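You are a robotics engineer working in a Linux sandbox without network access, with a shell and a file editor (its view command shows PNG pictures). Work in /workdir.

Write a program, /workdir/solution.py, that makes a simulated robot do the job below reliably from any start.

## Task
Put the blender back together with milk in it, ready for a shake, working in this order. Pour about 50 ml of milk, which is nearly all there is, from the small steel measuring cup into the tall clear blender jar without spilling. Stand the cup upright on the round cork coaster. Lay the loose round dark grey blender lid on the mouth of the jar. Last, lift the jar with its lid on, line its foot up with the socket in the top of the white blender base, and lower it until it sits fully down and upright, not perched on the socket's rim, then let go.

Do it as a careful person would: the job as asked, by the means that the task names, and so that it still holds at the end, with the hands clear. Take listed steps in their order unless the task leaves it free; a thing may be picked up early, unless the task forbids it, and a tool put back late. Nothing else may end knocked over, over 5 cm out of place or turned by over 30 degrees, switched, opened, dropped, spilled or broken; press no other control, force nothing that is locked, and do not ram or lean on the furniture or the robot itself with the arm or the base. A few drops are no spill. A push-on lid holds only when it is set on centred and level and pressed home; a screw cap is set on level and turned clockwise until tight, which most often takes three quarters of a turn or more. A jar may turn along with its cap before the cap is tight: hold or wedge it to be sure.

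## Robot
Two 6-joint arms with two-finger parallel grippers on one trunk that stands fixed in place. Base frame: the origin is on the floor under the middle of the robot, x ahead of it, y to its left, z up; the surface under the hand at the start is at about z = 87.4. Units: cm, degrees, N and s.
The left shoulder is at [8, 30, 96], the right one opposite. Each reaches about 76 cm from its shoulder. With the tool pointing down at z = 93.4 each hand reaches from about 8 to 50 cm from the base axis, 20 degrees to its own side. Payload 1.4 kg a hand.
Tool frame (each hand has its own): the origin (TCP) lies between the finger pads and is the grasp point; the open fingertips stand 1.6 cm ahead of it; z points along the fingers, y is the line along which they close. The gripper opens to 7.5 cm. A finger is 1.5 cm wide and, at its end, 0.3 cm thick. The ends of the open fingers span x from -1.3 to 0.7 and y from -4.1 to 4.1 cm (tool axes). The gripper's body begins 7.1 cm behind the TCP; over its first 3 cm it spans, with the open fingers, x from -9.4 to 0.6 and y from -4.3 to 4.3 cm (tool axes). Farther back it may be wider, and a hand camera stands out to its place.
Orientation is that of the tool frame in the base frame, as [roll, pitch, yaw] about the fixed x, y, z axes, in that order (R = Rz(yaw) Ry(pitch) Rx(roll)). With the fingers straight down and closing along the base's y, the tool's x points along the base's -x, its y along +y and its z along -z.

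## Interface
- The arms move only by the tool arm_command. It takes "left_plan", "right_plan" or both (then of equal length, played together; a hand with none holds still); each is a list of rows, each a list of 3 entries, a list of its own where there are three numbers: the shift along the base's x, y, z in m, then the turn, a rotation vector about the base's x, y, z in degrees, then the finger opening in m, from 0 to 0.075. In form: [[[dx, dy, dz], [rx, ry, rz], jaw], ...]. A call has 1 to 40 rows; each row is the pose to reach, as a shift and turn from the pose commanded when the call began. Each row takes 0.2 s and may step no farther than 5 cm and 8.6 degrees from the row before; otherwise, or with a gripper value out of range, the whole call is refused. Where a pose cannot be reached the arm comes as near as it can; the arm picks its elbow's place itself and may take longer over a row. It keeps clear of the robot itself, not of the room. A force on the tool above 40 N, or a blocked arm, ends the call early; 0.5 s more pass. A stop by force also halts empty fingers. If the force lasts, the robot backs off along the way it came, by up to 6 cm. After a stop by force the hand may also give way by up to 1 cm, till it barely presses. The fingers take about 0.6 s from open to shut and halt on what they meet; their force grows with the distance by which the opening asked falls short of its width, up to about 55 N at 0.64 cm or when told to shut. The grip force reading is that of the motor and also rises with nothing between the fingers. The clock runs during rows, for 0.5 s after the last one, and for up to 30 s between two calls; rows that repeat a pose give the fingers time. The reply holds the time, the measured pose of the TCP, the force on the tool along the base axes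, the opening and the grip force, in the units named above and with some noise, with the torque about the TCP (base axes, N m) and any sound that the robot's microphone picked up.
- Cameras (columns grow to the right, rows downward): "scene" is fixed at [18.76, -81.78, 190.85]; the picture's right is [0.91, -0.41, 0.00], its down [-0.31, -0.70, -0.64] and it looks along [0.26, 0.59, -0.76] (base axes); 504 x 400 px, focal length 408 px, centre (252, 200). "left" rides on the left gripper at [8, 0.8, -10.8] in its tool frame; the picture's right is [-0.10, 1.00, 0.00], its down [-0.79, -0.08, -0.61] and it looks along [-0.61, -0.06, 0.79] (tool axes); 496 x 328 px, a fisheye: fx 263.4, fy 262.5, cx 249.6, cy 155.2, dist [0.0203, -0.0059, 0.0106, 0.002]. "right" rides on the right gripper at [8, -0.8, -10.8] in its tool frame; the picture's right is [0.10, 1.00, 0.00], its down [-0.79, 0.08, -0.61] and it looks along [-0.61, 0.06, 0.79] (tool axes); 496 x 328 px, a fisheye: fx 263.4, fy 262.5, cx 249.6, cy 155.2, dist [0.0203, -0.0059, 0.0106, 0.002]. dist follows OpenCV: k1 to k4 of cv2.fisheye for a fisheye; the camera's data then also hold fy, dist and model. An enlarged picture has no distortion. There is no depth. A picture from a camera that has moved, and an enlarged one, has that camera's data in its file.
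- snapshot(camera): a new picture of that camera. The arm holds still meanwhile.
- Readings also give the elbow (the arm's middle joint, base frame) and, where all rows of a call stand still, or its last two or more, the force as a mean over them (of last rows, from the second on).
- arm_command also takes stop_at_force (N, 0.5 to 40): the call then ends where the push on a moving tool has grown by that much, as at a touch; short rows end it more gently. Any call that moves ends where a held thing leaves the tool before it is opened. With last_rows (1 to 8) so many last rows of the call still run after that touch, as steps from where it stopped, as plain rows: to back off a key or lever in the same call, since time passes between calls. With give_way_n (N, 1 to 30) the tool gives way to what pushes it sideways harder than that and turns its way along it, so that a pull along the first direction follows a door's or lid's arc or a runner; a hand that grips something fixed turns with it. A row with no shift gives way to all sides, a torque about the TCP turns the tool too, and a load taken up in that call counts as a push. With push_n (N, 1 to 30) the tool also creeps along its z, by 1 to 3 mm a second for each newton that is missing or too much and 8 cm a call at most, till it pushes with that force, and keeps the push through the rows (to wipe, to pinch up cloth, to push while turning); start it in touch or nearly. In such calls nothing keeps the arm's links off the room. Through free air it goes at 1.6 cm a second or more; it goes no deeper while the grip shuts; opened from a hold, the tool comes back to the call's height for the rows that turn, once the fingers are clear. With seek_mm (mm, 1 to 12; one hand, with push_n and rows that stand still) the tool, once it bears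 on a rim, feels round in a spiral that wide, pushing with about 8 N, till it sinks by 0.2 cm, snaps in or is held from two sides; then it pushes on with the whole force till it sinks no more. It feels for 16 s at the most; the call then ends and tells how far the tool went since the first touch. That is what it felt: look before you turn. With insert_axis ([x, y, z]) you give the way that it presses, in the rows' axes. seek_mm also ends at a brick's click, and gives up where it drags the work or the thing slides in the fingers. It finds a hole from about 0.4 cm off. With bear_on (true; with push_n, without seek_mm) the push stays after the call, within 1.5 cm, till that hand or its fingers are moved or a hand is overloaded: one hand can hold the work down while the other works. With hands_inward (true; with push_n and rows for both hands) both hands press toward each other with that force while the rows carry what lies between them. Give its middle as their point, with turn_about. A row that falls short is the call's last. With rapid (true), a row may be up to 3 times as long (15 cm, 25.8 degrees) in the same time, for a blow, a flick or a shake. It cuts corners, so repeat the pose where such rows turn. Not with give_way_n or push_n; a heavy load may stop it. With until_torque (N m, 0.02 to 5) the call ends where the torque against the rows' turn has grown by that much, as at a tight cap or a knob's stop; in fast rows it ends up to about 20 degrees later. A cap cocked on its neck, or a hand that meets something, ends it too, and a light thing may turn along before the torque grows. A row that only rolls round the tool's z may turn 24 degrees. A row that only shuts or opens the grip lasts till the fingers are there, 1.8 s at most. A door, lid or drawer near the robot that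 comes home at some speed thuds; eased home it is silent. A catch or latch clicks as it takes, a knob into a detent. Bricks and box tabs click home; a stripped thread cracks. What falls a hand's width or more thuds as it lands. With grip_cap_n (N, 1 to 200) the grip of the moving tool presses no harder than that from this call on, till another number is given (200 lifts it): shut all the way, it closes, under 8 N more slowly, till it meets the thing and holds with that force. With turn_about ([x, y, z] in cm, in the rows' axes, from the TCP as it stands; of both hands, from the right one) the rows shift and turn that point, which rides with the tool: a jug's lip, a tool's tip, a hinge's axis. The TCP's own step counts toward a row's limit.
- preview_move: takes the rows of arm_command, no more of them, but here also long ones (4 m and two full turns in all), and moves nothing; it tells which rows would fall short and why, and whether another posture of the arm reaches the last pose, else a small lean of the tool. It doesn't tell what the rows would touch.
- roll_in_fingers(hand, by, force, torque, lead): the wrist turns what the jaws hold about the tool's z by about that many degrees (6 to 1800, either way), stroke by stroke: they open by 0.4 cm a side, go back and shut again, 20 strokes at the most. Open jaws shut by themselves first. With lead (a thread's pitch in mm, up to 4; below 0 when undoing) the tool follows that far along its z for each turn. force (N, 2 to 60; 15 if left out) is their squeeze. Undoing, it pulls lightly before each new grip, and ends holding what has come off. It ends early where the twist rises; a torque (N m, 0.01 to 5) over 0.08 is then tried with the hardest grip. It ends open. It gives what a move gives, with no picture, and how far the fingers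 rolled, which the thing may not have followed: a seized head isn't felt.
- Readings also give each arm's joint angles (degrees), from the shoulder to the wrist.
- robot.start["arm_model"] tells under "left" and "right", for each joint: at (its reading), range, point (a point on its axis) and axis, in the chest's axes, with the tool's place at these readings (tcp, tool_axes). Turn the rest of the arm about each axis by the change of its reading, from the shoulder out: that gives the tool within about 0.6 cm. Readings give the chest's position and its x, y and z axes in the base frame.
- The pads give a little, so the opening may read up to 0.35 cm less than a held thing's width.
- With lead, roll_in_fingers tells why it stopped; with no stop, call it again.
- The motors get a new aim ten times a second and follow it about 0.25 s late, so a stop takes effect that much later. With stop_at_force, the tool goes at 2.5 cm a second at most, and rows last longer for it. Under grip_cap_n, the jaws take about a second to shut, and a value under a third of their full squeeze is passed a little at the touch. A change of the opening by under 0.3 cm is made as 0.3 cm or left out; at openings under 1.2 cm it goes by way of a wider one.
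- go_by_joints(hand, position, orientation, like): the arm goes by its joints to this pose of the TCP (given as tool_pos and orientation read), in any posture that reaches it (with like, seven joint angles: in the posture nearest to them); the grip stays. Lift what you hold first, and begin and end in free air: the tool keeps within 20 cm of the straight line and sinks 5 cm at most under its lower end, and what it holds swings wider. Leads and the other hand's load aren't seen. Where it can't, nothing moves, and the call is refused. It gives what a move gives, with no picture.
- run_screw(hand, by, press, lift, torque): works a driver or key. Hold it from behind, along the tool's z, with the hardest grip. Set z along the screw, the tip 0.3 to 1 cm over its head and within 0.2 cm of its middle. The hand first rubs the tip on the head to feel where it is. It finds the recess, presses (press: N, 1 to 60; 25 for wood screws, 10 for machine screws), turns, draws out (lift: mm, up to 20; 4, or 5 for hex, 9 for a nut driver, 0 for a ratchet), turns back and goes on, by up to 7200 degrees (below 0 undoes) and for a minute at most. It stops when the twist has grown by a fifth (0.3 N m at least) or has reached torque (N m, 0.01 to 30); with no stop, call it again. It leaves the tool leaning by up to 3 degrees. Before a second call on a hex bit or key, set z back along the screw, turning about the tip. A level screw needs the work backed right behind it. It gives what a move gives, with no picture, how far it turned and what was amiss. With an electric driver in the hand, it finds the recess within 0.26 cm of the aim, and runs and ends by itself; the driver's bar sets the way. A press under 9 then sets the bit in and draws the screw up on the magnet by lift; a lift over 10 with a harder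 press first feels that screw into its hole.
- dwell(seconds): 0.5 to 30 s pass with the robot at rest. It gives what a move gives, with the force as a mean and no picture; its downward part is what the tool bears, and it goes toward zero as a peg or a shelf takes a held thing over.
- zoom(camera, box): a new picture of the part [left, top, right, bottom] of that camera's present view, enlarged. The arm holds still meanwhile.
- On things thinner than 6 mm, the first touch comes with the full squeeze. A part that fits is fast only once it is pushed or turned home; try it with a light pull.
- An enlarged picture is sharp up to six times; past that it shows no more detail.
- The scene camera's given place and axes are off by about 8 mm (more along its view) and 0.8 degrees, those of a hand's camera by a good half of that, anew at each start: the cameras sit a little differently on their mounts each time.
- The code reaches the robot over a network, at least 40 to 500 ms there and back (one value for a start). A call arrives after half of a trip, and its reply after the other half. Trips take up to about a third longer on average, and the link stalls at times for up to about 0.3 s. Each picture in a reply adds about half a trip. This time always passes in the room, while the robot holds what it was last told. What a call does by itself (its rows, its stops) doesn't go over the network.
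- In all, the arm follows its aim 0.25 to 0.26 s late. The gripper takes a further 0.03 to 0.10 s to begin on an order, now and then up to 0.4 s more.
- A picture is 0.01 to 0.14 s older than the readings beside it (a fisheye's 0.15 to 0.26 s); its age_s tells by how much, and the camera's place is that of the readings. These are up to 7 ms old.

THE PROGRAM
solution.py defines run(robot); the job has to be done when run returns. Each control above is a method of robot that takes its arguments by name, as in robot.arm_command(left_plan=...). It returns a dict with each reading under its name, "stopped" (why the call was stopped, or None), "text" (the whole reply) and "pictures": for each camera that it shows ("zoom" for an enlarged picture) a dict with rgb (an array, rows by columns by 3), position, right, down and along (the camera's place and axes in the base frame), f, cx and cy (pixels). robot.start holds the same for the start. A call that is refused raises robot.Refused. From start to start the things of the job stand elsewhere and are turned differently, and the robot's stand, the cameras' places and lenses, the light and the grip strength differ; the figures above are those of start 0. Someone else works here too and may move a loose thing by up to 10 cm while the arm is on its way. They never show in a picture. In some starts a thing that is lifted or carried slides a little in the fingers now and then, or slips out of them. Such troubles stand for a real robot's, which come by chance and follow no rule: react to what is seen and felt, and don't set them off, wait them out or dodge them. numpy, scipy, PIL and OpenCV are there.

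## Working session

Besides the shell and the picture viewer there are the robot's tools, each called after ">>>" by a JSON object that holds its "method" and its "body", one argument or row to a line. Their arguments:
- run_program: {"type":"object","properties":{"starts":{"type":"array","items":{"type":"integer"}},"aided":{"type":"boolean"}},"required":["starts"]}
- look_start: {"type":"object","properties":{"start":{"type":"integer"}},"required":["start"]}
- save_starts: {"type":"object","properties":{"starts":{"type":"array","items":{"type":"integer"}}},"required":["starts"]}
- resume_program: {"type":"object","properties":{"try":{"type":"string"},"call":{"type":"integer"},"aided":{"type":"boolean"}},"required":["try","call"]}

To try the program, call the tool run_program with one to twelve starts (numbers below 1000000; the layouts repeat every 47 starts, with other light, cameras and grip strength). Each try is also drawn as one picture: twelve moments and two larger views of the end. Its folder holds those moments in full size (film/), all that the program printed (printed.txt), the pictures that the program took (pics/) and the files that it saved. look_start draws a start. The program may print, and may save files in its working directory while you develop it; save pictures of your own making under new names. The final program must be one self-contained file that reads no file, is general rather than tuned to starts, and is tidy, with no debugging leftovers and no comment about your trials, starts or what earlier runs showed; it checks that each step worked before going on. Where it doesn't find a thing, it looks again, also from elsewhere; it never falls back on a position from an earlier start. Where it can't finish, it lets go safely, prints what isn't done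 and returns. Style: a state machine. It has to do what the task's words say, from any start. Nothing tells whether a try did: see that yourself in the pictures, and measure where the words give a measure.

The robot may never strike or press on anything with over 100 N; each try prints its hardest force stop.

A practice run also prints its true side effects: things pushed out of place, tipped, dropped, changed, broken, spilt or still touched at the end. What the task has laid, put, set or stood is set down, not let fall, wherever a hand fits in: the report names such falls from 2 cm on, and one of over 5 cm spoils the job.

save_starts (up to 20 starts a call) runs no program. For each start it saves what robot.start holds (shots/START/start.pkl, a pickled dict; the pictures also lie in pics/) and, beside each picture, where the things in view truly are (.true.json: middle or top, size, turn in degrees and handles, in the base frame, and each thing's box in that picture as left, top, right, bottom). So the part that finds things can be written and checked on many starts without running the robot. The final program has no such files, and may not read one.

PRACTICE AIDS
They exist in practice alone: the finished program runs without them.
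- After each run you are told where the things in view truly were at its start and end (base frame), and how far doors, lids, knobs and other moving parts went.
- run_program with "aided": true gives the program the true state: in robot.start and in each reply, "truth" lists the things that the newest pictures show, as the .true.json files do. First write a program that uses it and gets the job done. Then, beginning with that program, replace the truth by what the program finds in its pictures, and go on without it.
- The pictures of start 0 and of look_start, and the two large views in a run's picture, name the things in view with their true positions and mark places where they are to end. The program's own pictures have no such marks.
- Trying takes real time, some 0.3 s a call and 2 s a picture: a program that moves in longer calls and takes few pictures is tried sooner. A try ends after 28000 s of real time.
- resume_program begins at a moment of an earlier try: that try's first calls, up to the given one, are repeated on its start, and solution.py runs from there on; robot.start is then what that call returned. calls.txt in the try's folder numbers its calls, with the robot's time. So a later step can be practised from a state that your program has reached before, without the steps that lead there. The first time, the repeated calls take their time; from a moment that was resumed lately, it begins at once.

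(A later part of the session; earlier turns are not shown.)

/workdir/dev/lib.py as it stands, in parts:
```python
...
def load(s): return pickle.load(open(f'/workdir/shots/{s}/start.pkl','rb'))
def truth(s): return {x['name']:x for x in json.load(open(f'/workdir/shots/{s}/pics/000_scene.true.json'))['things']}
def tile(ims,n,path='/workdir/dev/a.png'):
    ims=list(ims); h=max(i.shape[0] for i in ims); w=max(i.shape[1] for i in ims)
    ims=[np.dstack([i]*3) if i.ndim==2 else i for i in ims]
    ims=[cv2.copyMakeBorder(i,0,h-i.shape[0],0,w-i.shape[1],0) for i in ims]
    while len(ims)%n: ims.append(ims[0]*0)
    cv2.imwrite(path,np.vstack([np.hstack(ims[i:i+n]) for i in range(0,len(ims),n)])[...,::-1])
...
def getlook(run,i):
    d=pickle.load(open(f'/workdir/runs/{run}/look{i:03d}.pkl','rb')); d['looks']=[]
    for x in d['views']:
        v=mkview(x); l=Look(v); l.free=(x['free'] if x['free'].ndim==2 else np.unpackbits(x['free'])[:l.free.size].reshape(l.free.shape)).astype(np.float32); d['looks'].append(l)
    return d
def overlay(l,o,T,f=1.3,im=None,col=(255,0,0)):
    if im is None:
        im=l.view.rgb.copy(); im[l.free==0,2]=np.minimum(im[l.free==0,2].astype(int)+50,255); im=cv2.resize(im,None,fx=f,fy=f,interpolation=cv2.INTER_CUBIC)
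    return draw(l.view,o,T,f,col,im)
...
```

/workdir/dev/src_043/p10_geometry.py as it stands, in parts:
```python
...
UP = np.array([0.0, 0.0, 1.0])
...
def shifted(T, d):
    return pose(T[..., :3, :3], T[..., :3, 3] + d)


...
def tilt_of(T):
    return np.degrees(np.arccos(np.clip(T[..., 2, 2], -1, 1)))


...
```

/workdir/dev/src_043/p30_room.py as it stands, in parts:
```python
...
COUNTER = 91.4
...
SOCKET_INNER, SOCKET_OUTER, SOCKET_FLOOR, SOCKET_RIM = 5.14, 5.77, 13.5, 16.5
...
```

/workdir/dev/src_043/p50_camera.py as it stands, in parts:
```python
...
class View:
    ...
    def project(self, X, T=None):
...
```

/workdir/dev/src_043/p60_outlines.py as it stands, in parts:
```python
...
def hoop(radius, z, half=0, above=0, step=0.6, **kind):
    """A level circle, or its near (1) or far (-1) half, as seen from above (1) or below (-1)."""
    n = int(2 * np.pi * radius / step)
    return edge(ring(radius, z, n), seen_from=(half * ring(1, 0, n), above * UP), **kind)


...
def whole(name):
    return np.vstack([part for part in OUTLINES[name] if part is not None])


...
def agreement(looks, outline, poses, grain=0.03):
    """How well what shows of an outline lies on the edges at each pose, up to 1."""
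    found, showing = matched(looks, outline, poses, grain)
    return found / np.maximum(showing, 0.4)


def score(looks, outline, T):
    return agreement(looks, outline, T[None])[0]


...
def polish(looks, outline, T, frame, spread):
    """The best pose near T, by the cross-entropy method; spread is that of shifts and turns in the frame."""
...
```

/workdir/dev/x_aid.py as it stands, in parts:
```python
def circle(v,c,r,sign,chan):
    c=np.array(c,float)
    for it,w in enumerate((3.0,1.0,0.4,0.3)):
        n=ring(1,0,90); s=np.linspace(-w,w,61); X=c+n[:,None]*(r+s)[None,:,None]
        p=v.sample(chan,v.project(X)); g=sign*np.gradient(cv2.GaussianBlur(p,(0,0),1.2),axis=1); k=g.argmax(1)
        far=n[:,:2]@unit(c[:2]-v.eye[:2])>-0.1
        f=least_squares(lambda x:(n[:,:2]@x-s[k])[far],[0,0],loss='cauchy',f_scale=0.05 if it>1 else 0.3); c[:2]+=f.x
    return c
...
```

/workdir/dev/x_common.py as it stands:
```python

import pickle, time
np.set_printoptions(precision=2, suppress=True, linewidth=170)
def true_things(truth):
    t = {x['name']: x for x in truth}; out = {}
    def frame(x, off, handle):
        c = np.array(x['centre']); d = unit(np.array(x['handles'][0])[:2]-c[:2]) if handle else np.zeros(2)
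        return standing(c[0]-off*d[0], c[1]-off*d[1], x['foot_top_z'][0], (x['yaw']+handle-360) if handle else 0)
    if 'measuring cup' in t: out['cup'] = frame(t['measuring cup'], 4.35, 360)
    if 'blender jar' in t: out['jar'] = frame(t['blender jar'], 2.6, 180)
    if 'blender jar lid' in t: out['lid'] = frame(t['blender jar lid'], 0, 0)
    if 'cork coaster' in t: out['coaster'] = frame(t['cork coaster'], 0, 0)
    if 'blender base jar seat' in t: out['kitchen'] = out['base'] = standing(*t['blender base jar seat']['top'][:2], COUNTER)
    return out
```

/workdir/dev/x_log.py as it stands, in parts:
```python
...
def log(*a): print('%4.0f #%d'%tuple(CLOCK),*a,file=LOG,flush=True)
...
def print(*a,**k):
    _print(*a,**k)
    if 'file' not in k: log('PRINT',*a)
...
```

```bash
cd /workdir; cat src/p10_geometry.py src/p30_room.py src/p40_routes.py
```

```text
from collections import namedtuple
from itertools import product

import cv2
import numpy as np
from scipy.ndimage import maximum_filter
from scipy.optimize import least_squares
from scipy.spatial.distance import cdist
from scipy.spatial.transform import Rotation, Slerp

# ---------------------------------------------------------------- geometry

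UP = np.array([0.0, 0.0, 1.0])


class Trouble(Exception):
    """A step did not work; the state machine decides what follows."""


def spin(axis, degrees):
    """Rotation matrices about the x, y or z axis (0, 1, 2) for one angle or many."""
    a = np.radians(np.asarray(degrees, float))
    i, j = (axis + 1) % 3, (axis + 2) % 3
    R = np.zeros(a.shape + (3, 3))
    R[..., axis, axis] = 1
    R[..., i, i] = R[..., j, j] = np.cos(a)
    R[..., j, i] = np.sin(a)
    R[..., i, j] = -np.sin(a)
    return R


def pose(R=np.eye(3), p=(0, 0, 0)):
    """Homogeneous transforms from rotations and places; both may be stacked."""
    R, p = np.asarray(R, float), np.asarray(p, float)
    T = np.zeros(np.broadcast_shapes(R.shape[:-2], p.shape[:-1]) + (4, 4))
    T[..., :3, :3], T[..., :3, 3], T[..., 3, 3] = R, p, 1
    return T


inv = np.linalg.inv


def unit(v):
    return v / (np.linalg.norm(v, axis=-1, keepdims=True) + 1e-12)


def turn(vector):
    return Rotation.from_rotvec(vector, degrees=True).as_matrix()


def turn_between(A, B):
    """Rotation vector (degrees, fixed axes) that leads from pose A to pose B."""
    R = B[..., :3, :3] @ np.swapaxes(A[..., :3, :3], -1, -2)
    return Rotation.from_matrix(R).as_rotvec(degrees=True)


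def nudge(T, x):
    """T shifted by x[:3] and turned about its own origin by x[3:6], in fixed axes."""
    return pose(turn(x[3:6]) @ T[:3, :3], T[:3, 3] + x[:3])


def shifted(T, d):
    return pose(T[..., :3, :3], T[..., :3, 3] + d)


def placed(T, points):
    """Points (n, 3) of the frame T (or of many frames) in the outer frame."""
    return np.asarray(points, float) @ np.swapaxes(T[..., :3, :3], -1, -2) + T[..., None, :3, 3]


def standing(x, y, z, heading=0.0):
    return pose(spin(2, heading), np.stack(np.broadcast_arrays(x, y, z), -1))


def heading_of(T):
    return np.degrees(np.arctan2(T[..., 1, 0], T[..., 0, 0]))


def bearing(d):
    return np.degrees(np.arctan2(d[..., 1], d[..., 0]))


def tilt_of(T):
    return np.degrees(np.arccos(np.clip(T[..., 2, 2], -1, 1)))


def upright(T):
    """T turned about its origin by the least angle that makes its z vertical."""
    return pose(turn(unit(np.cross(T[:3, 2], UP)) * tilt_of(T)) @ T[:3, :3], T[:3, 3])


def wrapped(degrees):
    return (degrees + 180) % 360 - 180


def apart(A, B):
    """Level distance between the origins of two poses."""
    return np.linalg.norm(A[..., :2, 3] - B[..., :2, 3], axis=-1)


def between(A, B, step=1.0, angle=3.0):
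    """Poses from A to B, both included, on a straight line with an even turn."""
    d, w = B[:3, 3] - A[:3, 3], turn_between(A, B)
    n = int(max(np.linalg.norm(d) / step, np.linalg.norm(w) / angle)) + 2
    t = np.linspace(0, 1, n)[:, None]
    return pose(turn(t * w) @ A[:3, :3], A[:3, 3] + t * d)


def through(poses, step=1.0, angle=3.0):
    legs = [between(A, B, step, angle)[1:] for A, B in zip(poses, poses[1:])]
    return np.concatenate([np.asarray(poses[0])[None]] + legs)


def pointing(heading, lean, roll=0.0):
    """Tool orientation: fingers leaning from straight down toward a heading."""
    return spin(2, heading) @ spin(1, 180 - np.asarray(lean)) @ spin(2, roll)


# ---------------------------------------------------------------- the things and the room

# A thing's frame lies in the middle of its underside, with x toward its handle.
# The base's frame lies on the counter under its socket.
COUNTER = 91.4
CUP_RIM, CUP_HEIGHT, CUP_HANDLE_END, CUP_HANDLE_WIDTH = 3.9, 5.2, 12.6, 2.0
JAR_RIM, JAR_HEIGHT, FOOT, FOOT_HEIGHT = 7.2, 22.0, 4.8, 3.0
JAR_HANDLE = np.array([[7.0, 0, 20.1], [9.8, 0, 19.9], [11.1, 0, 19.2], [11.5, 0, 17.8],
                       [10.7, 0, 9.0], [9.8, 0, 7.9], [6.0, 0, 7.0]])
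TUBE = 0.82
LID_RIM, LID_PLUG, LID_TOP, KNOB, KNOB_TOP = 7.5, 1.0, 1.8, 2.0, 4.2
COASTER_RIM, COASTER_TOP = 4.8, 0.5
SOCKET_INNER, SOCKET_OUTER, SOCKET_FLOOR, SOCKET_RIM = 5.14, 5.77, 13.5, 16.5
SOCKET_DEPTH = SOCKET_RIM - SOCKET_FLOOR
LID_ON_JAR = pose(p=(0, 0, JAR_HEIGHT - 0.6))

# Cones are (lower radius, upper radius, lower z, upper z); a wall is an open cone;
# a tube is a line of points with a radius.
SHAPES = {
    "cup": {"cones": [(3.75, CUP_RIM, 0, CUP_HEIGHT)],
            "tube": (np.array([[4.5, 0, 5.0], [11.7, 0, 5.0]]), 1.0)},
    "jar": {"cones": [(FOOT, FOOT, 0, FOOT_HEIGHT), (5.9, 6.8, 4, 16)],
            "walls": [(6.7, 7.1, 16, JAR_HEIGHT)], "tube": (JAR_HANDLE, TUBE)},
    "lid": {"cones": [(LID_RIM, LID_RIM, 0, LID_TOP)],
            "tube": (np.array([[0, 0, 2.0], [0, 0, 2.4]]), KNOB)},
    "coaster": {"cones": [(COASTER_RIM, COASTER_RIM, 0, COASTER_TOP)]},
    "base": {"cones": [(11.8, 11.8, 0, 8.7), (9, 7.3, 8.7, SOCKET_FLOOR)],
             "walls": [(5.6, 5.6, SOCKET_FLOOR, SOCKET_RIM)]},
}
SHAPES["closed jar"] = {"cones": SHAPES["jar"]["cones"] + [(6.8, 7.3, 16, 22), (LID_RIM, LID_RIM, 22, 23.2),
                                                           (KNOB, KNOB, 23.2, 25.7)], "tube": SHAPES["jar"]["tube"]}

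# Furniture and appliances to keep clear of: boxes as (x, x, y, y, z, z) and upright drums as
# (x, y, radius, height). The frame of the "kitchen" lies where the base is first seen.
COUNTER_EDGE, STRIP_RIGHT, STRIP_LEFT = -40.0, -39.0, 60.0
WORKTOPS = np.array([[COUNTER_EDGE - 0.5, 99, -200, 200, -99, 0], [-200, 99, -200, STRIP_RIGHT, -99, 0.5]])
FURNITURE = np.array([[-12, 99, -200, 200, 51, 200], [-13, 99, -200, -32, 0, 22],
                      [-200, 99, -200, -47, 0, 17], [-46, 99, -200, -48, 0, 40],
                      [-36, 99, STRIP_LEFT, 200, 0, 9]])
APPLIANCES = np.array([[2, -20.3, 9.5, 25], [-7, -23.5, 5, 22], [-6.8, -14.6, 2.4, 5],
                       [1.3, 31.2, 14.1, 13], [1.3, 31.2, 11.5, 19], [1.3, 17.5, 4.5, 13.5], [1.3, 45, 4.5, 13.5]])
TRUNK = np.array([[-20, 13, -39, 39, 0, 90], [-9, 2, -5, 5, 0, 250],
                  [0, 12, 24, 36, 0, 100], [0, 12, -36, -24, 0, 100]])


def rounded(*excess):
    """Distance to a solid from how far a point lies beyond it along each of its axes."""
    outside = np.sqrt(sum(np.maximum(e, 0) ** 2 for e in excess))
    return outside + np.minimum(np.maximum.reduce(excess), 0)


def box_distance(X, boxes):
    return np.minimum.reduce([rounded(*[np.maximum(b[2 * i] - X[..., i], X[..., i] - b[2 * i + 1])
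                                        for i in range(3)]) for b in boxes])


def shape_distance(name, X):
    shape, r, z = SHAPES[name], np.hypot(X[..., 0], X[..., 1]), X[..., 2]
    found = []
    for kind in ("cones", "walls"):
        for r0, r1, z0, z1 in shape.get(kind, ()):
            out = r - np.interp(z, [z0, z1], [r0, r1])
            found.append(rounded(out if kind == "cones" else np.abs(out) - 0.15, np.maximum(z0 - z, z - z1)))
    if "tube" in shape:
        points, radius = shape["tube"]
        for a, d in zip(points, np.diff(points, axis=0)):
            t = np.clip((X - a) @ d / (d @ d), 0, 1)
            found.append(np.linalg.norm(X - a - t[..., None] * d, axis=-1) - radius)
    return np.minimum.reduce(found)


def ring(radius, z, n=48):
    a = np.arange(n) * 2 * np.pi / n
    return np.c_[radius * np.cos(a), radius * np.sin(a), np.full(n, z)]


def along(points, step):
    """Evenly spaced points on a line through the given ones."""
    s = np.r_[0, np.cumsum(np.linalg.norm(np.diff(points, axis=0), axis=1))]
    t = np.linspace(0, s[-1], int(s[-1] / step) + 2)
    return np.stack([np.interp(t, s, c) for c in np.transpose(points)], -1)


def skin_of(name):
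    """Small balls on the surface of a thing."""
    shape, parts = SHAPES[name], []
    for r0, r1, z0, z1 in shape["cones"] + shape.get("walls", []):
        for r, z in along([[r0, z0], [r1, z1]], 5.0):
            parts.append(np.c_[ring(r, z, 14), np.zeros(14)])
    parts.append(np.c_[ring(shape["cones"][0][0] / 2, 0, 6), np.zeros(6)])
    if "tube" in shape:
        line = along(shape["tube"][0], 2.5)
        parts.append(np.c_[line, np.full(len(line), shape["tube"][1])])
    return np.vstack(parts)


SKIN = {name: skin_of(name) for name in SHAPES}


def ball_gap(A, B):
    """Least gap between two sets of balls; either may be stacked."""
    a, b = A[..., :3], B[..., :3]
    square = (a * a).sum(-1)[..., None] + (b * b).sum(-1)[..., None, :] - 2 * a @ np.swapaxes(b, -1, -2)
    return (np.sqrt(np.maximum(square, 0)) - A[..., 3:] - B[..., None, :, 3]).min((-1, -2))


def room_gap(balls, things, worktop=True):
    """Least gap of balls (..., n, 4) from the things and the kitchen."""
    X, found = balls[..., :3], []
    for name, T in without(things, "kitchen").items():
        found.append(shape_distance(name, (X - T[:3, 3]) @ T[:3, :3]))
    if "kitchen" in things:
        L = X - things["kitchen"][:3, 3]
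        found.append(box_distance(L, np.vstack([FURNITURE, WORKTOPS]) if worktop else FURNITURE))
        found += [rounded(np.hypot(L[..., 0] - x, L[..., 1] - y) - r, L[..., 2] - h) for x, y, r, h in APPLIANCES]
    else:
        found.append(box_distance(X, [[30, 200, -200, 200, 0, COUNTER + 24]]))
    return (np.minimum.reduce(found) - balls[..., 3]).min(-1)


def without(things, *names):
    return {name: T for name, T in things.items() if name not in names}


# ---------------------------------------------------------------- routes

TRAVEL_GAP = 1.8


def find_route(start, goal, scale, spread, gap_of, rng):
    """States that lead from start to goal around obstacles, with two corners at most.

    The gap that is asked for grows from what the two ends have to TRAVEL_GAP.
    """
    ends = np.array([start, goal])
    at_ends = gap_of(ends) - 0.2

    def length(d):
        return np.linalg.norm(d / scale, axis=-1)

    def free(states):
        flat = states.reshape(-1, len(goal))
        gaps = np.concatenate([gap_of(some) for some in np.array_split(flat, len(flat) // 600 + 1)])
        asked = np.minimum(TRAVEL_GAP, (at_ends + 0.08 * length(flat[:, None] - ends)).min(1))
        return (gaps > asked).reshape(states.shape[:-1])

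    def roughly_free(a, b):
        return free(np.linspace(a, b, 11)[1:-1]).all(0)

    def line(*corners):
        legs = [np.linspace(a, b, int(np.abs((b - a) / scale).max()) + 2)[1:] for a, b in zip(corners, corners[1:])]
        return np.vstack([start] + legs)

    if free(line(start, goal)).all():
        return line(start, goal)
    for wider in (0.6, 1.0, 1.6, 2.4, 1.0):
        size = 300, len(goal)
        share = np.clip(rng.uniform(-0.3, 1.3, (300, 1)) + rng.normal(0, 0.4, size), 0, 1)
        nodes = start + share * (goal - start) + wider * spread * rng.normal(size=size) * rng.random((300, 1))
        nodes = np.vstack([ends, nodes[free(nodes)][:110]])
        first, last = (np.vstack([end, nodes[roughly_free(end, nodes)]]) for end in ends)
        total = length(first - start)[:, None] + length(first[:, None] - last) + length(last - goal)
        order = np.argsort(total * rng.uniform(1, 1.25, total.shape), axis=None)[:250]
        i, j = np.unravel_index(order, total.shape)
        for a, b in np.stack([first[i], last[j]], 1)[roughly_free(first[i], last[j])][:30]:
            if free(line(start, a, b, goal)).all():
                return line(start, a, b, goal)
    return None
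```

```bash
cd /workdir/dev; export OMP_NUM_THREADS=1; grep -n "L4[0-9]\b\|L5[0-3]" ../runs/043_start21/log.txt | cut -c1-190 | head -16; python - <<'E'
from lib import *
ims=[]
for run,i in (('043_start21',45),('043_start21',49),('043_start30',49),('043_start30',53)):
    d=getlook(run,i); l=d['looks'][0]; ims+= [l.view.rgb, overlay(l,whole(d['name']),d['T'],1)]
tile(ims,4)
E
```

```text
69: 409 #299 helper True [ 0.17  0.15 -0.49] eye [ 44.  20. 113.] base (76.59,-16.06,91.40 h0.0 t0.0) [0.68 0.08] L40
70: 409 #302 held closed jar (75.77,-16.08,108.77 h-134.1 t2.7) d [-0.69 -0.19 -0.89] [-0.3  1.9  0.7] [0.29 0.44] w 1.55 TRUE [74.3, -18.5, 120.1] y45.0 t2 z108.6 L41
71: 416 #308 held closed jar (78.20,-17.08,109.95 h-137.3 t9.3) d [ 0.87 -1.2   0.03] [-1.2 -2.3 -2.8] [0.33 0.54] w 1.55 TRUE [73.9, -18.9, 120.6] y44.0 t7 z108.2 L42
72: 423 #314 held closed jar (77.19,-15.16,109.46 h-133.7 t6.4) d [-0.51  0.69 -0.45] [0.9 1.7 1.3] [0.3  0.53] w 1.55 TRUE [73.8, -17.8, 120.4] y47.0 t6 z108.3 L43
73: 436 #327 held closed jar (77.20,-16.22,105.21 h-135.7 t2.2) d [ 0.29 -0.2   0.1 ] [ 0.1 -0.3 -0.7] [0.3  0.43] w 1.55 TRUE [74.4, -18.6, 116.3] y45.0 t2 z105.0 L44
75: 448 #334 missing? closed jar [0.04 0.48] TRUE [74.5, -18.3, 115.9] y45.0 t0 z104.9 L45
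76: 448 #335 missing? closed jar [0.04 0.48] TRUE [74.5, -18.3, 115.9] y45.0 t0 z104.9 L46
79: 448 #336 missing? closed jar [0.04 0.48] TRUE [74.5, -18.3, 115.9] y45.0 t0 z104.9 L47
80: 448 #337 missing? closed jar [0.05 0.48] TRUE [74.5, -18.3, 115.9] y45.0 t0 z104.9 L48
81: 448 #338 refine closed jar False (76.97,-16.50,104.90 h-135.9 t0.0) d [0. 0. 0.] [0.09] TRUE [74.5, -18.3, 115.9] y45.0 t0 z104.9 L49
82: 448 #339 see_askew closed jar False (76.97,-16.50,104.90 h-135.9 t0.0) d [0. 0. 0.] [0.09] TRUE [74.5, -18.3, 115.9] y45.0 t0 z104.9 L50
83: 465 #344 refine closed jar False (76.97,-16.50,104.90 h-135.9 t0.0) d [0. 0. 0.] [0.09] TRUE [74.5, -18.3, 115.9] y45.0 t0 z104.9 L51
84: 465 #345 see_askew closed jar False (76.97,-16.50,104.90 h-135.9 t0.0) d [0. 0. 0.] [0.09] TRUE [74.5, -18.3, 115.9] y45.0 t0 z104.9 L52
85: 465 #349 fit closed jar (29.89,28.11,91.40 h-126.4 t0.0) d [0.02 0.51] sure 0.61 [0.22] [0.32] TRUE [74.5, -18.3, 115.9] y45.0 t0 z104.9 L53
```

View /workdir/dev/a.png

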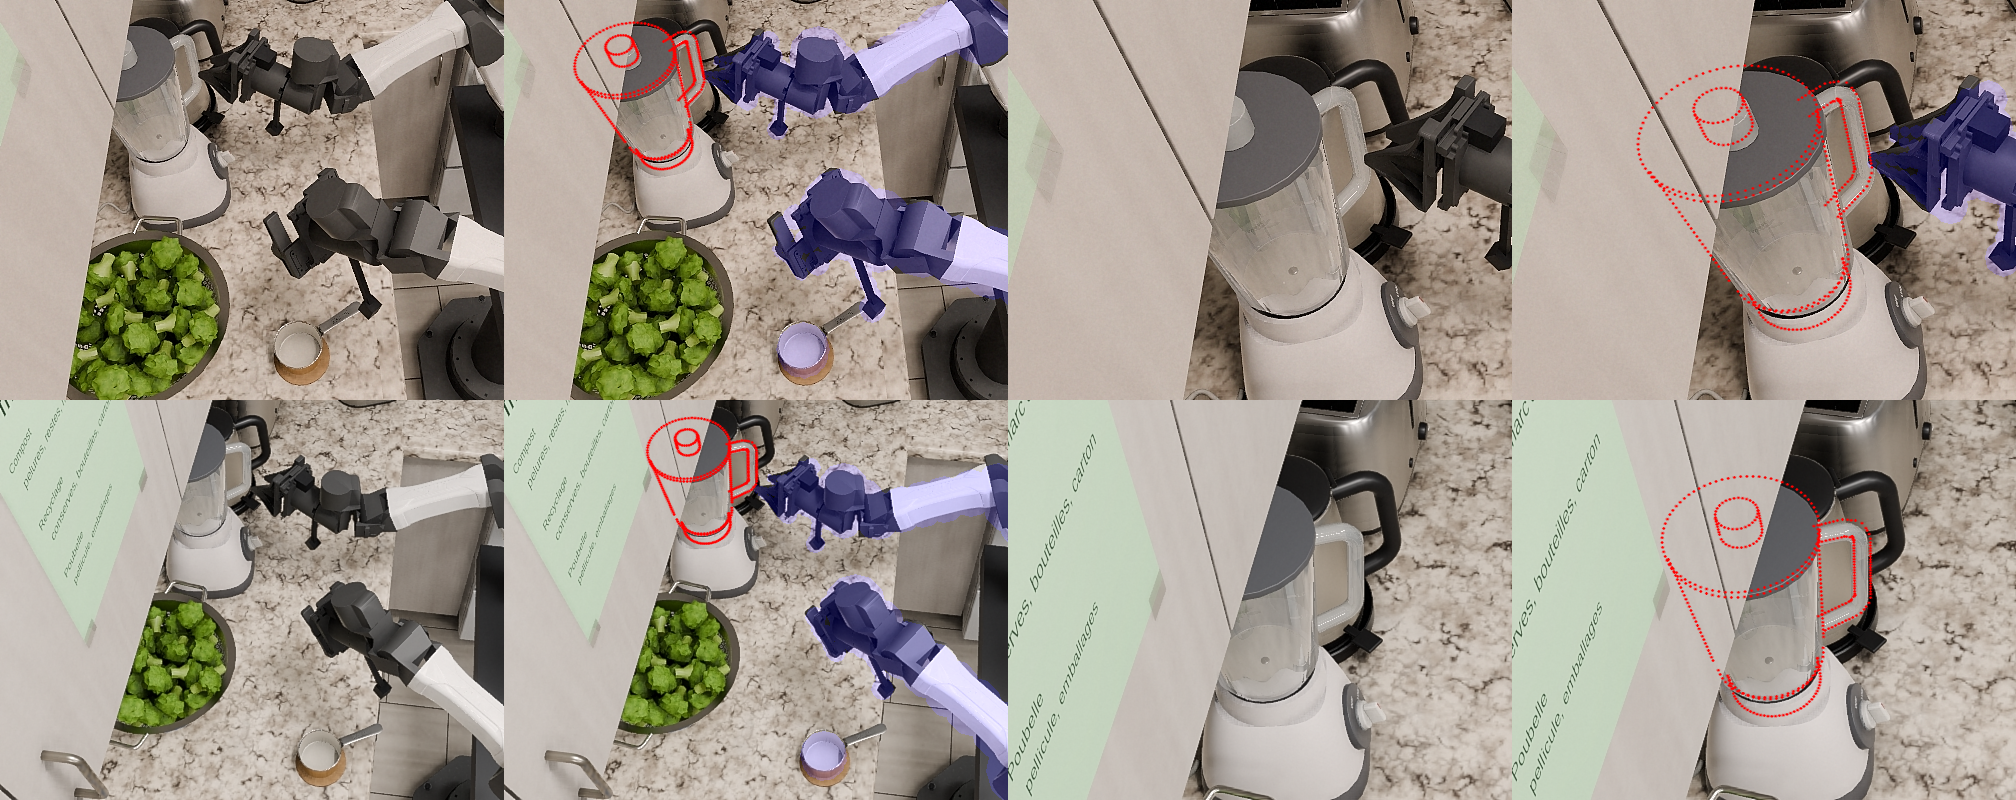

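```bash
cd /workdir/dev; export OMP_NUM_THREADS=1; sed -n 1,60p ../src/p50_camera.py; head -8 ../runs/043_start26/log.txt | cut -c1-190; python - <<'E'
from lib import *
ims=[]
for run,i in (('043_start21',49),('043_start30',53),('043_start26',0)):
    d=getlook(run,i); l=d['looks'][0]; im=overlay(l,whole(d['name']),d['T'],1)
    K=d['things'].get('kitchen',d['T'])[:3,3]; print(l.view.eye-K)
    for dx,dz,c in ((-12,51,(0,255,0)),):
        P=K+np.c_[np.full(80,dx),np.linspace(-30,30,80),np.full(80,dz)]
        for u,v in l.view.project(P): cv2.circle(im,(int(u),int(v)),2,c,-1)
    ims+= [l.view.rgb, im]
tile(ims,4)
E
```

```text
# ---------------------------------------------------------------- pictures


class View:
    """A picture with its lens and the pose T of its camera (x right, y down, z along)."""

    def __init__(self, picture, T=None):
        self.rgb = np.ascontiguousarray(picture["rgb"])
        self.grey = cv2.cvtColor(self.rgb, cv2.COLOR_RGB2GRAY).astype(np.float32)
        u, _, vt = np.linalg.svd(np.array([picture["right"], picture["down"], picture["along"]]).T)
        self.given = pose(u @ vt, picture["position"])
        self.T = self.given if T is None else T
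        self.focal = np.array([picture["f"], picture.get("fy", picture["f"])])
        self.centre = np.array([picture["cx"], picture["cy"]]) - 0.5
        self.fisheye = np.array(picture["dist"]) if picture.get("model") == "fisheye" else None
        self.size = np.array(self.grey.shape[::-1])

    @property
    def eye(self):
        return self.T[:3, 3]

    def _stretch(self, angle):
        return 1 + np.polyval(np.r_[self.fisheye[::-1], 0], angle * angle)

    def project(self, X, T=None):
        T = self.T if T is None else T
        d = (X - T[:3, 3]) @ T[:3, :3]
        if self.fisheye is None:
            return d[..., :2] / np.maximum(d[..., 2:], 1e-3) * self.focal + self.centre
        r = np.hypot(d[..., 0], d[..., 1]) + 1e-9
        angle = np.minimum(np.arctan2(r, d[..., 2]), 1.6)
        return d[..., :2] * (angle * self._stretch(angle) / r)[..., None] * self.focal + self.centre

    def ground(self, X, T):
        """Where points seen on the counter lie if the camera stands at T instead."""
        d = (X - self.eye) @ self.T[:3, :3] @ T[:3, :3].T
        return T[:3, 3] + d * (COUNTER - T[2, 3]) / d[..., 2:]

    def inside(self, uv, border=2):
        return ((uv > border) & (uv < self.size - 1 - border)).all(-1)


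def hidden(eye, X, balls, margin=0.3):
    """Which of the points X (n, 3) lie behind one of the balls, seen from the eye."""
    far = np.linalg.norm(X - eye, axis=-1, keepdims=True)
    c = balls[:, :3] - eye
    depth = (X - eye) / far @ c.T
    aside = (c * c).sum(-1) - depth ** 2
    return ((depth > 0.5) & (depth < far) & (aside < (balls[:, 3] + margin) ** 2)).any(-1)


class CounterMap:
    """The counter's grain seen from above by the scene camera; hand pictures are located on it."""

    CELL = 0.125
    CORNER = np.array([28.0, -80.0])
    GRID = np.dstack(np.meshgrid(np.arange(28, 84, CELL), np.arange(-80, 52, CELL), COUNTER))

    def __init__(self, views):
        grey, self.known = np.zeros(self.GRID.shape[:2], np.float32), np.zeros(self.GRID.shape[:2], bool)
   0 #0 == survey real 0 cpu 1 pics 0
  12 #11 fit base (79.61,-15.54,91.40 h0.0 t0.0) d [0.3 0.6] sure 0.96 [0.35] TRUE [76.5, -16.5, 104.9] y-80.0 tNone z0 L0
  12 #12 fit base (84.74,-34.69,91.40 h0.0 t0.0) d [0.48 0.24] sure 0.72 [0.26] TRUE [76.5, -16.5, 104.9] y-80.0 tNone z0 L1
  12 #13 fit base (72.75,-36.85,91.40 h0.0 t0.0) d [-0.02  0.11] sure 0.67 [0.24] TRUE [76.5, -16.5, 104.9] y-80.0 tNone z0 L2
  12 #13 PRINT survey: the base is not to be found
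  12 #13 == recover real 16 cpu 2 pics 7
  12 #13 == survey real 16 cpu 2 pics 7
  12 #18 fit base (79.61,-15.54,91.40 h0.0 t0.0) d [0.3 0.6] sure 0.97 [0.35] TRUE [76.5, -16.5, 104.9] y-80.0 tNone z0 L3
[-29.54  66.96 102.83]
[-39.4   90.37 138.64]
[-58.65 -40.81 104.76]
```

View /workdir/dev/a.png

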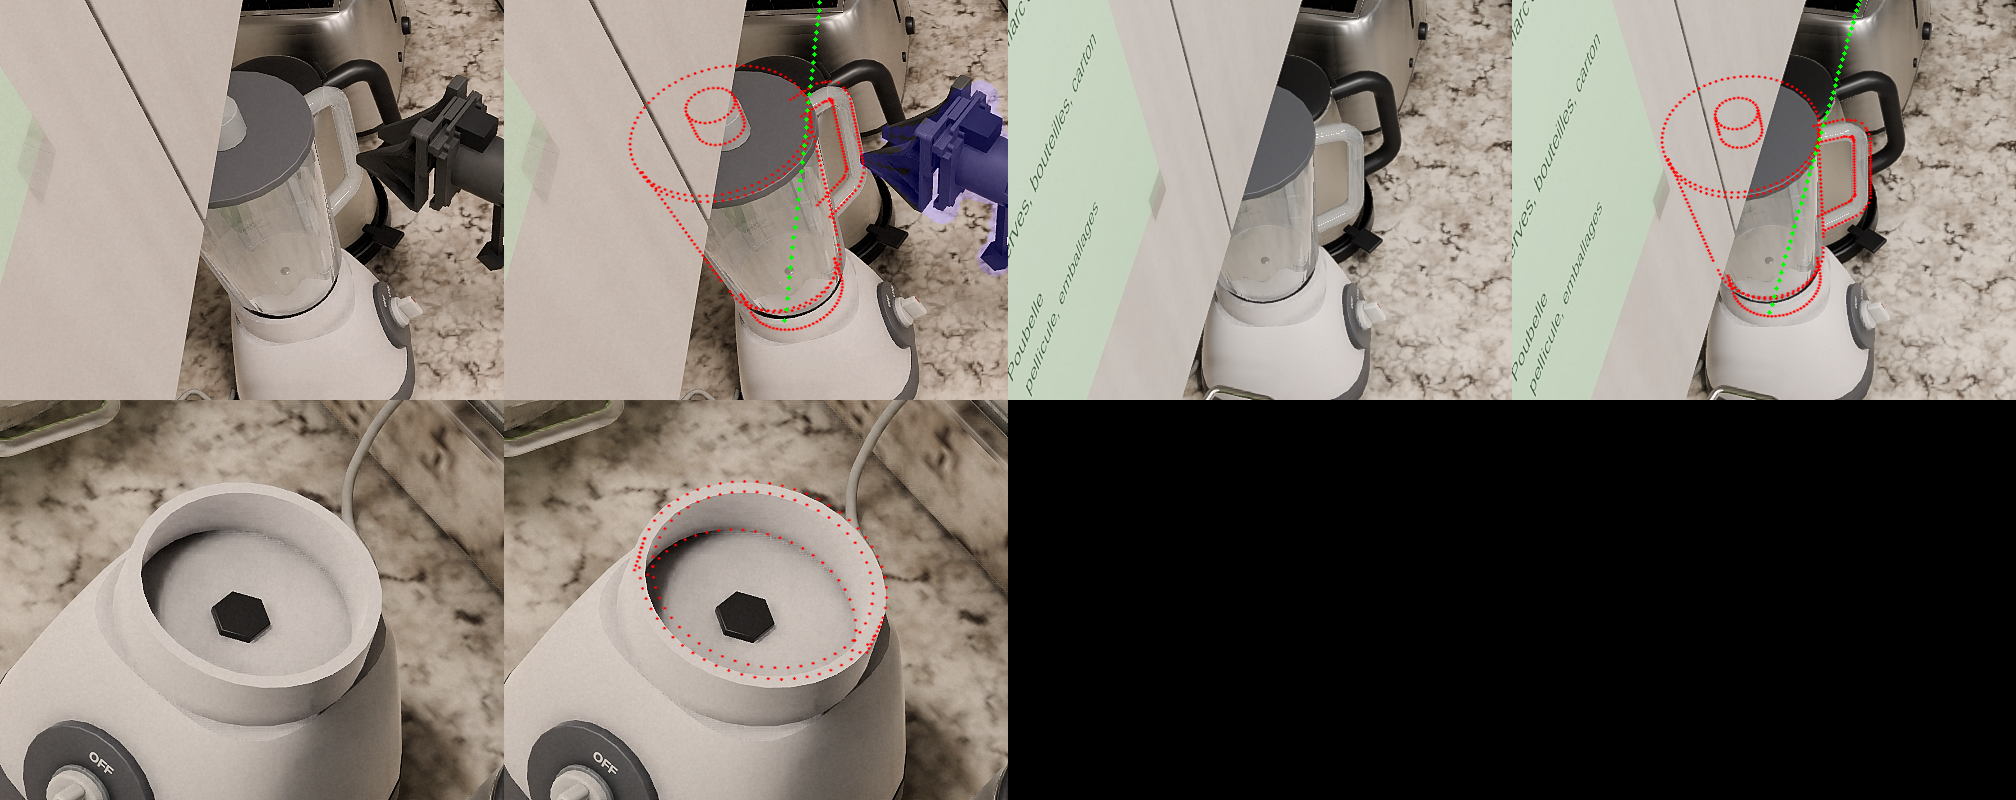

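```bash
cd /workdir/dev; export OMP_NUM_THREADS=1; python - <<'E'
from lib import *
import re
for r in sorted(glob.glob('/workdir/runs/03[89]_*')+glob.glob('/workdir/runs/043_*')):
    run=r.split('/')[-1]
    for line in open(r+'/log.txt'):
        if 'fit base' in line:
            i=int(line.split()[-1][1:]); d=getlook(run,i); L=d['looks']; T=d['T']; o=whole('base')
            F=polish(L,o,T,shifted(T,15*UP),[0.2,0.2,0.5,1,1,0])
            print(run,i,'%.2f %.2f | %.2f %.2f'%(score(L,o,T),agreement(L,o,T[None],0.06)[0],score(L,o,F),tilt_of(F)),(F-T)[:3,3]+15*F[:3,2]-15*UP,(L[0].view.eye-T[:3,3]).round())
            if i>=2 or run!='043_start26': break
E
```

```text
038_start0 0 0.51 0.48 | 0.63 1.41 [ 0.21  0.2  -0.38] [-56. -55.  99.]
038_start1 0 0.48 0.44 | 0.65 1.51 [-0.37 -0.21  0.34] [-79. -51.  87.]
038_start12 0 0.49 0.46 | 0.53 0.92 [-0.12  0.09  0.11] [-67. 122.  99.]
038_start17 0 0.47 0.45 | 0.65 1.90 [ 0.19  0.28 -0.38] [-78. -55.  74.]
038_start23 0 0.61 0.57 | 0.64 0.79 [ 0.04 -0.11 -0.13] [-77. 110.  90.]
038_start24 0 0.54 0.51 | 0.65 1.33 [-0.17 -0.1   0.34] [-66. -35. 108.]
038_start38 0 0.53 0.50 | 0.60 1.11 [-0.03 -0.01 -0.04] [-67. -28. 104.]
038_start5 0 0.56 0.52 | 0.62 0.73 [ 0.09  0.05 -0.22] [-71. -34. 109.]
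039_start10 0 0.62 0.56 | 0.62 0.10 [-0.06 -0.01  0.06] [-94. -20.  99.]
039_start11 0 0.57 0.54 | 0.63 0.99 [-0.12  0.12  0.18] [-66.  72.  87.]
039_start13 0 0.57 0.54 | 0.65 1.33 [-0.27 -0.18  0.33] [-64. -49.  95.]
039_start14 0 0.47 0.44 | 0.62 1.72 [-0.15 -0.13  0.31] [-71. -49. 100.]
039_start15 0 0.53 0.50 | 0.57 0.93 [-0.09  0.2   0.23] [-56.  79.  88.]
039_start16 0 0.64 0.60 | 0.66 0.79 [ 0.08  0.01 -0.09] [-64. -53.  92.]
039_start2 0 0.61 0.56 | 0.62 0.25 [-0.05  0.06  0.1 ] [-41.  65. 104.]
039_start3 0 0.61 0.59 | 0.68 0.86 [ 0.06  0.04 -0.13] [-53. -43. 104.]
039_start4 0 0.36 0.34 | 0.54 1.91 [-0.38  0.34  0.41] [-41.  71. 100.]
039_start6 0 0.57 0.53 | 0.62 0.47 [-0.17  0.24  0.34] [-55.  63. 101.]
039_start7 0 0.65 0.60 | 0.65 0.48 [-0.2  -0.1   0.25] [-66. -35.  97.]
039_start9 0 0.45 0.42 | 0.59 1.22 [-0.3  -0.22  0.46] [-48. -41. 102.]
043_start18 0 0.56 0.52 | 0.63 1.41 [-0.14 -0.02  0.28] [-72. -24. 108.]
043_start19 0 0.62 0.58 | 0.62 0.20 [-0.07  0.13  0.17] [-48.  87. 131.]
043_start20 0 0.41 0.40 | 0.59 1.80 [-0.17 -0.3   0.11] [-76. -53.  87.]
043_start21 0 0.58 0.54 | 0.62 1.08 [-0.08  0.2   0.24] [-28.  67. 104.]
043_start22 0 0.52 0.48 | 0.57 1.09 [ 0.15 -0.19 -0.25] [-57.  85.  79.]
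043_start25 0 0.55 0.51 | 0.59 0.38 [-0.35 -0.17  0.31] [-84. -34.  90.]
043_start26 0 0.35 0.32 | 0.41 1.77 [-0.07 -0.02  0.04] [-59. -41. 105.]
043_start26 1 0.26 0.23 | 0.28 0.93 [-0.06 -0.04  0.07] [-64. -22. 105.]
043_start26 2 0.24 0.22 | 0.26 1.37 [-0.13 -0.01  0.12] [-52. -20. 105.]
043_start27 0 0.56 0.46 | 0.57 0.43 [-0.09 -0.03  0.09] [-73. -25. 102.]
043_start28 0 0.51 0.48 | 0.60 1.00 [-0.19 -0.06  0.25] [-89. -35.  98.]
043_start29 0 0.57 0.54 | 0.65 1.21 [ 0.16  0.04 -0.21] [-75. -31. 100.]
043_start30 0 0.60 0.53 | 0.62 0.84 [ 0.01 -0.07 -0.1 ] [-41.  89. 138.]
043_start31 0 0.64 0.60 | 0.65 0.52 [-0.08 -0.05  0.1 ] [-97. -54. 129.]
```

```bash
cd /workdir/dev; export OMP_NUM_THREADS=1; python - <<'E'
from lib import *
d=getlook('043_start26',0); L=d['looks']; T=d['T']; o=whole('base')
for dx,dy in product((-0.3,0,0.3),(-0.3,0,0.3)):
    G=shifted(T,[dx,dy,0]); F=polish(L,o,G,shifted(G,15*UP),[0.15,0.15,0.5,1,1,0]); print(dx,dy,'%.2f %.2f'%(score(L,o,F),tilt_of(F)),(F-T)[:3,3]+15*F[:3,2]-15*UP)
# hex
for run in ('043_start26','039_start4','043_start20','043_start31','043_start22'):
  d=getlook(run,0); L=d['looks']; T=d['T']; F=polish(L,o,T,shifted(T,15*UP),[0.3,0.3,0.5,1,1,0])
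  print(run,'%.2f'%score(L,o,F))
  for r in (1.1,1.2,1.3,1.4):
    print(r,np.array([score(L,hoop(r,SOCKET_FLOOR+z,dark=1,step=0.2),F) for z in (0,0.2,0.4,0.6)]))
E
```

```text
-0.3 -0.3 0.53 2.55 [-0.68 -0.34  0.59]
-0.3 0 0.53 2.70 [-0.54 -0.25  0.38]
-0.3 0.3 0.47 2.88 [-0.37 -0.07  0.07]
0 -0.3 0.42 2.67 [-0.09 -0.09  0.07]
0 0 0.41 1.60 [-0.03  0.   -0.03]
0 0.3 0.41 2.42 [ 0.05  0.06 -0.18]
0.3 -0.3 0.41 2.68 [ 0.02 -0.02 -0.1 ]
0.3 0 0.42 2.58 [ 0.13  0.07 -0.27]
0.3 0.3 0.41 2.49 [ 0.27  0.17 -0.47]
043_start26 0.54
1.1 [-0.08 -0.14 -0.01  0.17]
1.2 [-0.13 -0.1   0.17 -0.02]
1.3 [0.29 0.24 0.02 0.04]
1.4 [0.37 0.3  0.23 0.17]
039_start4 0.55
1.1 [-0.32  0.07  0.02 -0.02]
1.2 [-0.02  0.14  0.24 -0.05]
1.3 [0.44 0.14 0.14 0.15]
1.4 [ 0.71  0.31 -0.01  0.22]
043_start20 0.60
1.1 [ 0.04 -0.22  0.09 -0.07]
1.2 [-0.01  0.01  0.04 -0.06]
1.3 [ 0.13  0.33 -0.11 -0.09]
1.4 [ 0.4   0.21  0.04 -0.02]
043_start31 0.65
1.1 [ 0.01 -0.32  0.06  0.12]
1.2 [ 0.33 -0.22  0.35  0.03]
1.3 [0.31 0.56 0.02 0.27]
1.4 [0.29 0.65 0.15 0.03]
043_start22 0.57
1.1 [0.07 0.19 0.49 0.  ]
1.2 [0.26 0.19 0.59 0.11]
1.3 [0.26 0.22 0.42 0.23]
1.4 [0.18 0.28 0.11 0.25]
```

>>> {"method": "save_starts", "body": {
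  "starts": [68,77,115,124,162,171,209,218,256,265,303,312,49,96,51,98,59,106,70,117]
}}

```text
shots/68: start.pkl, pics/000_scene.true.json, pics/000_right.true.json, pics/000_left.true.json
shots/77: start.pkl, pics/000_scene.true.json, pics/000_right.true.json, pics/000_left.true.json
shots/115: start.pkl, pics/000_scene.true.json, pics/000_right.true.json, pics/000_left.true.json
shots/124: start.pkl, pics/000_scene.true.json, pics/000_right.true.json, pics/000_left.true.json
shots/162: start.pkl, pics/000_scene.true.json, pics/000_right.true.json, pics/000_left.true.json
shots/171: start.pkl, pics/000_scene.true.json, pics/000_right.true.json, pics/000_left.true.json
shots/209: start.pkl, pics/000_scene.true.json, pics/000_right.true.json, pics/000_left.true.json
shots/218: start.pkl, pics/000_scene.true.json, pics/000_right.true.json, pics/000_left.true.json
shots/256: start.pkl, pics/000_scene.true.json, pics/000_right.true.json, pics/000_left.true.json
shots/265: start.pkl, pics/000_scene.true.json, pics/000_right.true.json, pics/000_left.true.json
shots/303: start.pkl, pics/000_scene.true.json, pics/000_right.true.json, pics/000_left.true.json
shots/312: start.pkl, pics/000_scene.true.json, pics/000_right.true.json, pics/000_left.true.json
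shots/49: start.pkl, pics/000_scene.true.json, pics/000_right.true.json, pics/000_left.true.json
shots/96: start.pkl, pics/000_scene.true.json, pics/000_right.true.json, pics/000_left.true.json
shots/51: start.pkl, pics/000_scene.true.json, pics/000_right.true.json, pics/000_left.true.json
shots/98: start.pkl, pics/000_scene.true.json, pics/000_right.true.json, pics/000_left.true.json
shots/59: start.pkl, pics/000_scene.true.json, pics/000_right.true.json, pics/000_left.true.json
shots/106: start.pkl, pics/000_scene.true.json, pics/000_right.true.json, pics/000_left.true.json
shots/70: start.pkl, pics/000_scene.true.json, pics/000_right.true.json, pics/000_left.true.json
shots/117: start.pkl, pics/000_scene.true.json, pics/000_right.true.json, pics/000_left.true.json
```

```bash
cd /workdir/dev; export OMP_NUM_THREADS=1; python - <<'E'
from lib import *
S=sorted([int(x) for x in os.listdir('/workdir/shots')],key=lambda s:(s%47,s))
ims=[]
for s in S:
    st=load(s); t=truth(s); e=np.array(st['pictures']['scene']['position']); b=t.get('blender base jar seat'); 
    if b is None: print(s,'no base'); continue
    b=np.array(b.get('top',b.get('centre'))); K=np.r_[b[:2],COUNTER]; r=e-K
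    # x at the cabinet's underside of the rays to the socket's far rim and the lid's middle
    xs=[x+(r[0]-x)*(51-z)/(r[2]-z) for x,z in ((5.8,16.5),(0,37))]
    if s>46 or s%47 in (21,30,2,4,12,23) or xs[1]>-12: print(s,s%47,e.round(),K[:2].round(1),'f%.0f'%st['pictures']['scene']['f'],np.array(xs).round(1))
E
```

```text
47 0 [  1. -78. 178.] [ 76.5 -26.5] f343 [-34.5 -21.5]
48 1 [-15. -52. 187.] [ 76.5 -31.5] f488 [-36.8 -21.9]
2 2 [ 35.  49. 195.] [ 76.5 -16.5] f492 [-13.   -8.8]
49 2 [ 49.  56. 191.] [ 76.5 -16.5] f475 [-8.2 -6.2]
96 2 [ 34.  57. 188.] [ 76.5 -16.5] f483 [-15.2 -10.1]
3 3 [ 22. -61. 195.] [ 76.5 -16.5] f427 [-18.1 -11.4]
50 3 [  6. -91. 212.] [ 76.5 -16.5] f550 [-19.4 -11.8]
4 4 [ 38.  54. 192.] [ 76.5 -16.5] f440 [-12.5  -8.6]
51 4 [ 40.  50. 196.] [ 76.5 -16.5] f437 [-10.7  -7.5]
98 4 [ 23.  40. 198.] [ 76.5 -16.5] f454 [-16.9 -10.8]
52 5 [-13. -49. 194.] [ 76.5 -26.5] f401 [-32.6 -19.2]
6 6 [ 22.  47. 192.] [ 76.5 -16.5] f386 [-18.9 -12. ]
53 6 [ 16.  96. 192.] [ 76.5 -16.5] f525 [-21.3 -13.3]
54 7 [ 35.  50. 188.] [ 71.5 -21.5] f463 [-12.4  -8.5]
8 8 [  8. -93. 211.] [ 76.5 -16.5] f546 [-19.  -11.6]
55 8 [ 24.  65. 176.] [ 76.5 -16.5] f419 [-23.8 -15.5]
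9 9 [ 25. -64. 194.] [ 71.5 -21.5] f398 [-15.2  -9.9]
56 9 [  5. -78. 220.] [ 71.5 -21.5] f550 [-16.5 -10.2]
57 10 [ 33. -95. 227.] [ 76.5 -26.5] f550 [-8.4 -6.1]
58 11 [ 14. -56. 195.] [ 76.5 -16.5] f416 [-21.2 -13.1]
12 12 [  9.  93. 190.] [ 76.5 -26.5] f497 [-24.9 -15.3]
59 12 [ -2. -53. 194.] [ 76.5 -26.5] f484 [-27.9 -16.7]
106 12 [ 44.  67. 227.] [ 76.5 -26.5] f550 [-5.4 -4.7]
19 19 [ 30.  70. 222.] [ 76.5 -16.5] f550 [-10.1  -7. ]
21 21 [ 48.  51. 195.] [ 76.5 -16.5] f450 [-7.9 -6. ]
68 21 [ 25.  59. 182.] [ 76.5 -16.5] f387 [-21.  -13.5]
115 21 [ 22.  47. 192.] [ 76.5 -16.5] f475 [-19. -12.]
162 21 [ 22.  45. 194.] [ 76.5 -16.5] f477 [-18.6 -11.7]
209 21 [ 43.  76. 166.] [ 76.5 -16.5] f406 [-17.6 -12.5]
256 21 [ 16.  83. 207.] [ 76.5 -16.5] f530 [-17.4 -10.9]
303 21 [ 26.  45. 196.] [ 76.5 -16.5] f483 [-16.4 -10.5]
23 23 [ -1.  95. 181.] [ 76.5 -16.5] f524 [-33.6 -20.7]
70 23 [ 17.  41. 194.] [ 76.5 -16.5] f461 [-20.3 -12.6]
117 23 [ 10.  61. 172.] [ 76.5 -16.5] f369 [-32.8 -21.1]
26 26 [ 21. -56. 196.] [ 76.5 -16.5] f411 [-18.2 -11.5]
30 30 [ 38.  64. 229.] [ 76.5 -26.5] f550 [-6.9 -5.4]
77 30 [ 40.  45. 199.] [ 76.5 -26.5] f455 [-10.3  -7.3]
124 30 [-14. -53. 184.] [ 76.5 -26.5] f449 [-37.9 -22.8]
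171 30 [ 12.  61. 173.] [ 76.5 -26.5] f352 [-31.4 -20.1]
218 30 [ 39.  43. 200.] [ 76.5 -26.5] f455 [-10.5  -7.3]
265 30 [ 12. -78. 185.] [ 76.5 -26.5] f395 [-25.8 -16.1]
312 30 [ 20.  49. 191.] [ 76.5 -26.5] f445 [-19.8 -12.5]
34 34 [ 37.  46. 200.] [ 76.5 -26.5] f477 [-11.2  -7.7]
35 35 [ 48.  50. 196.] [ 76.5 -16.5] f488 [-7.6 -5.9]
36 36 [ 37.  59. 186.] [ 76.5 -26.5] f504 [-14.1  -9.6]
37 37 [ 19. -57. 196.] [ 76.5 -16.5] f452 [-19.1 -11.9]
41 41 [ 31. -79. 183.] [ 71.5 -21.5] f362 [-15.3 -10.3]
43 43 [ 45.  50. 197.] [ 76.5 -26.5] f436 [-8.9 -6.6]
44 44 [  6. -76. 220.] [ 76.5 -16.5] f550 [-17.9 -10.9]
```

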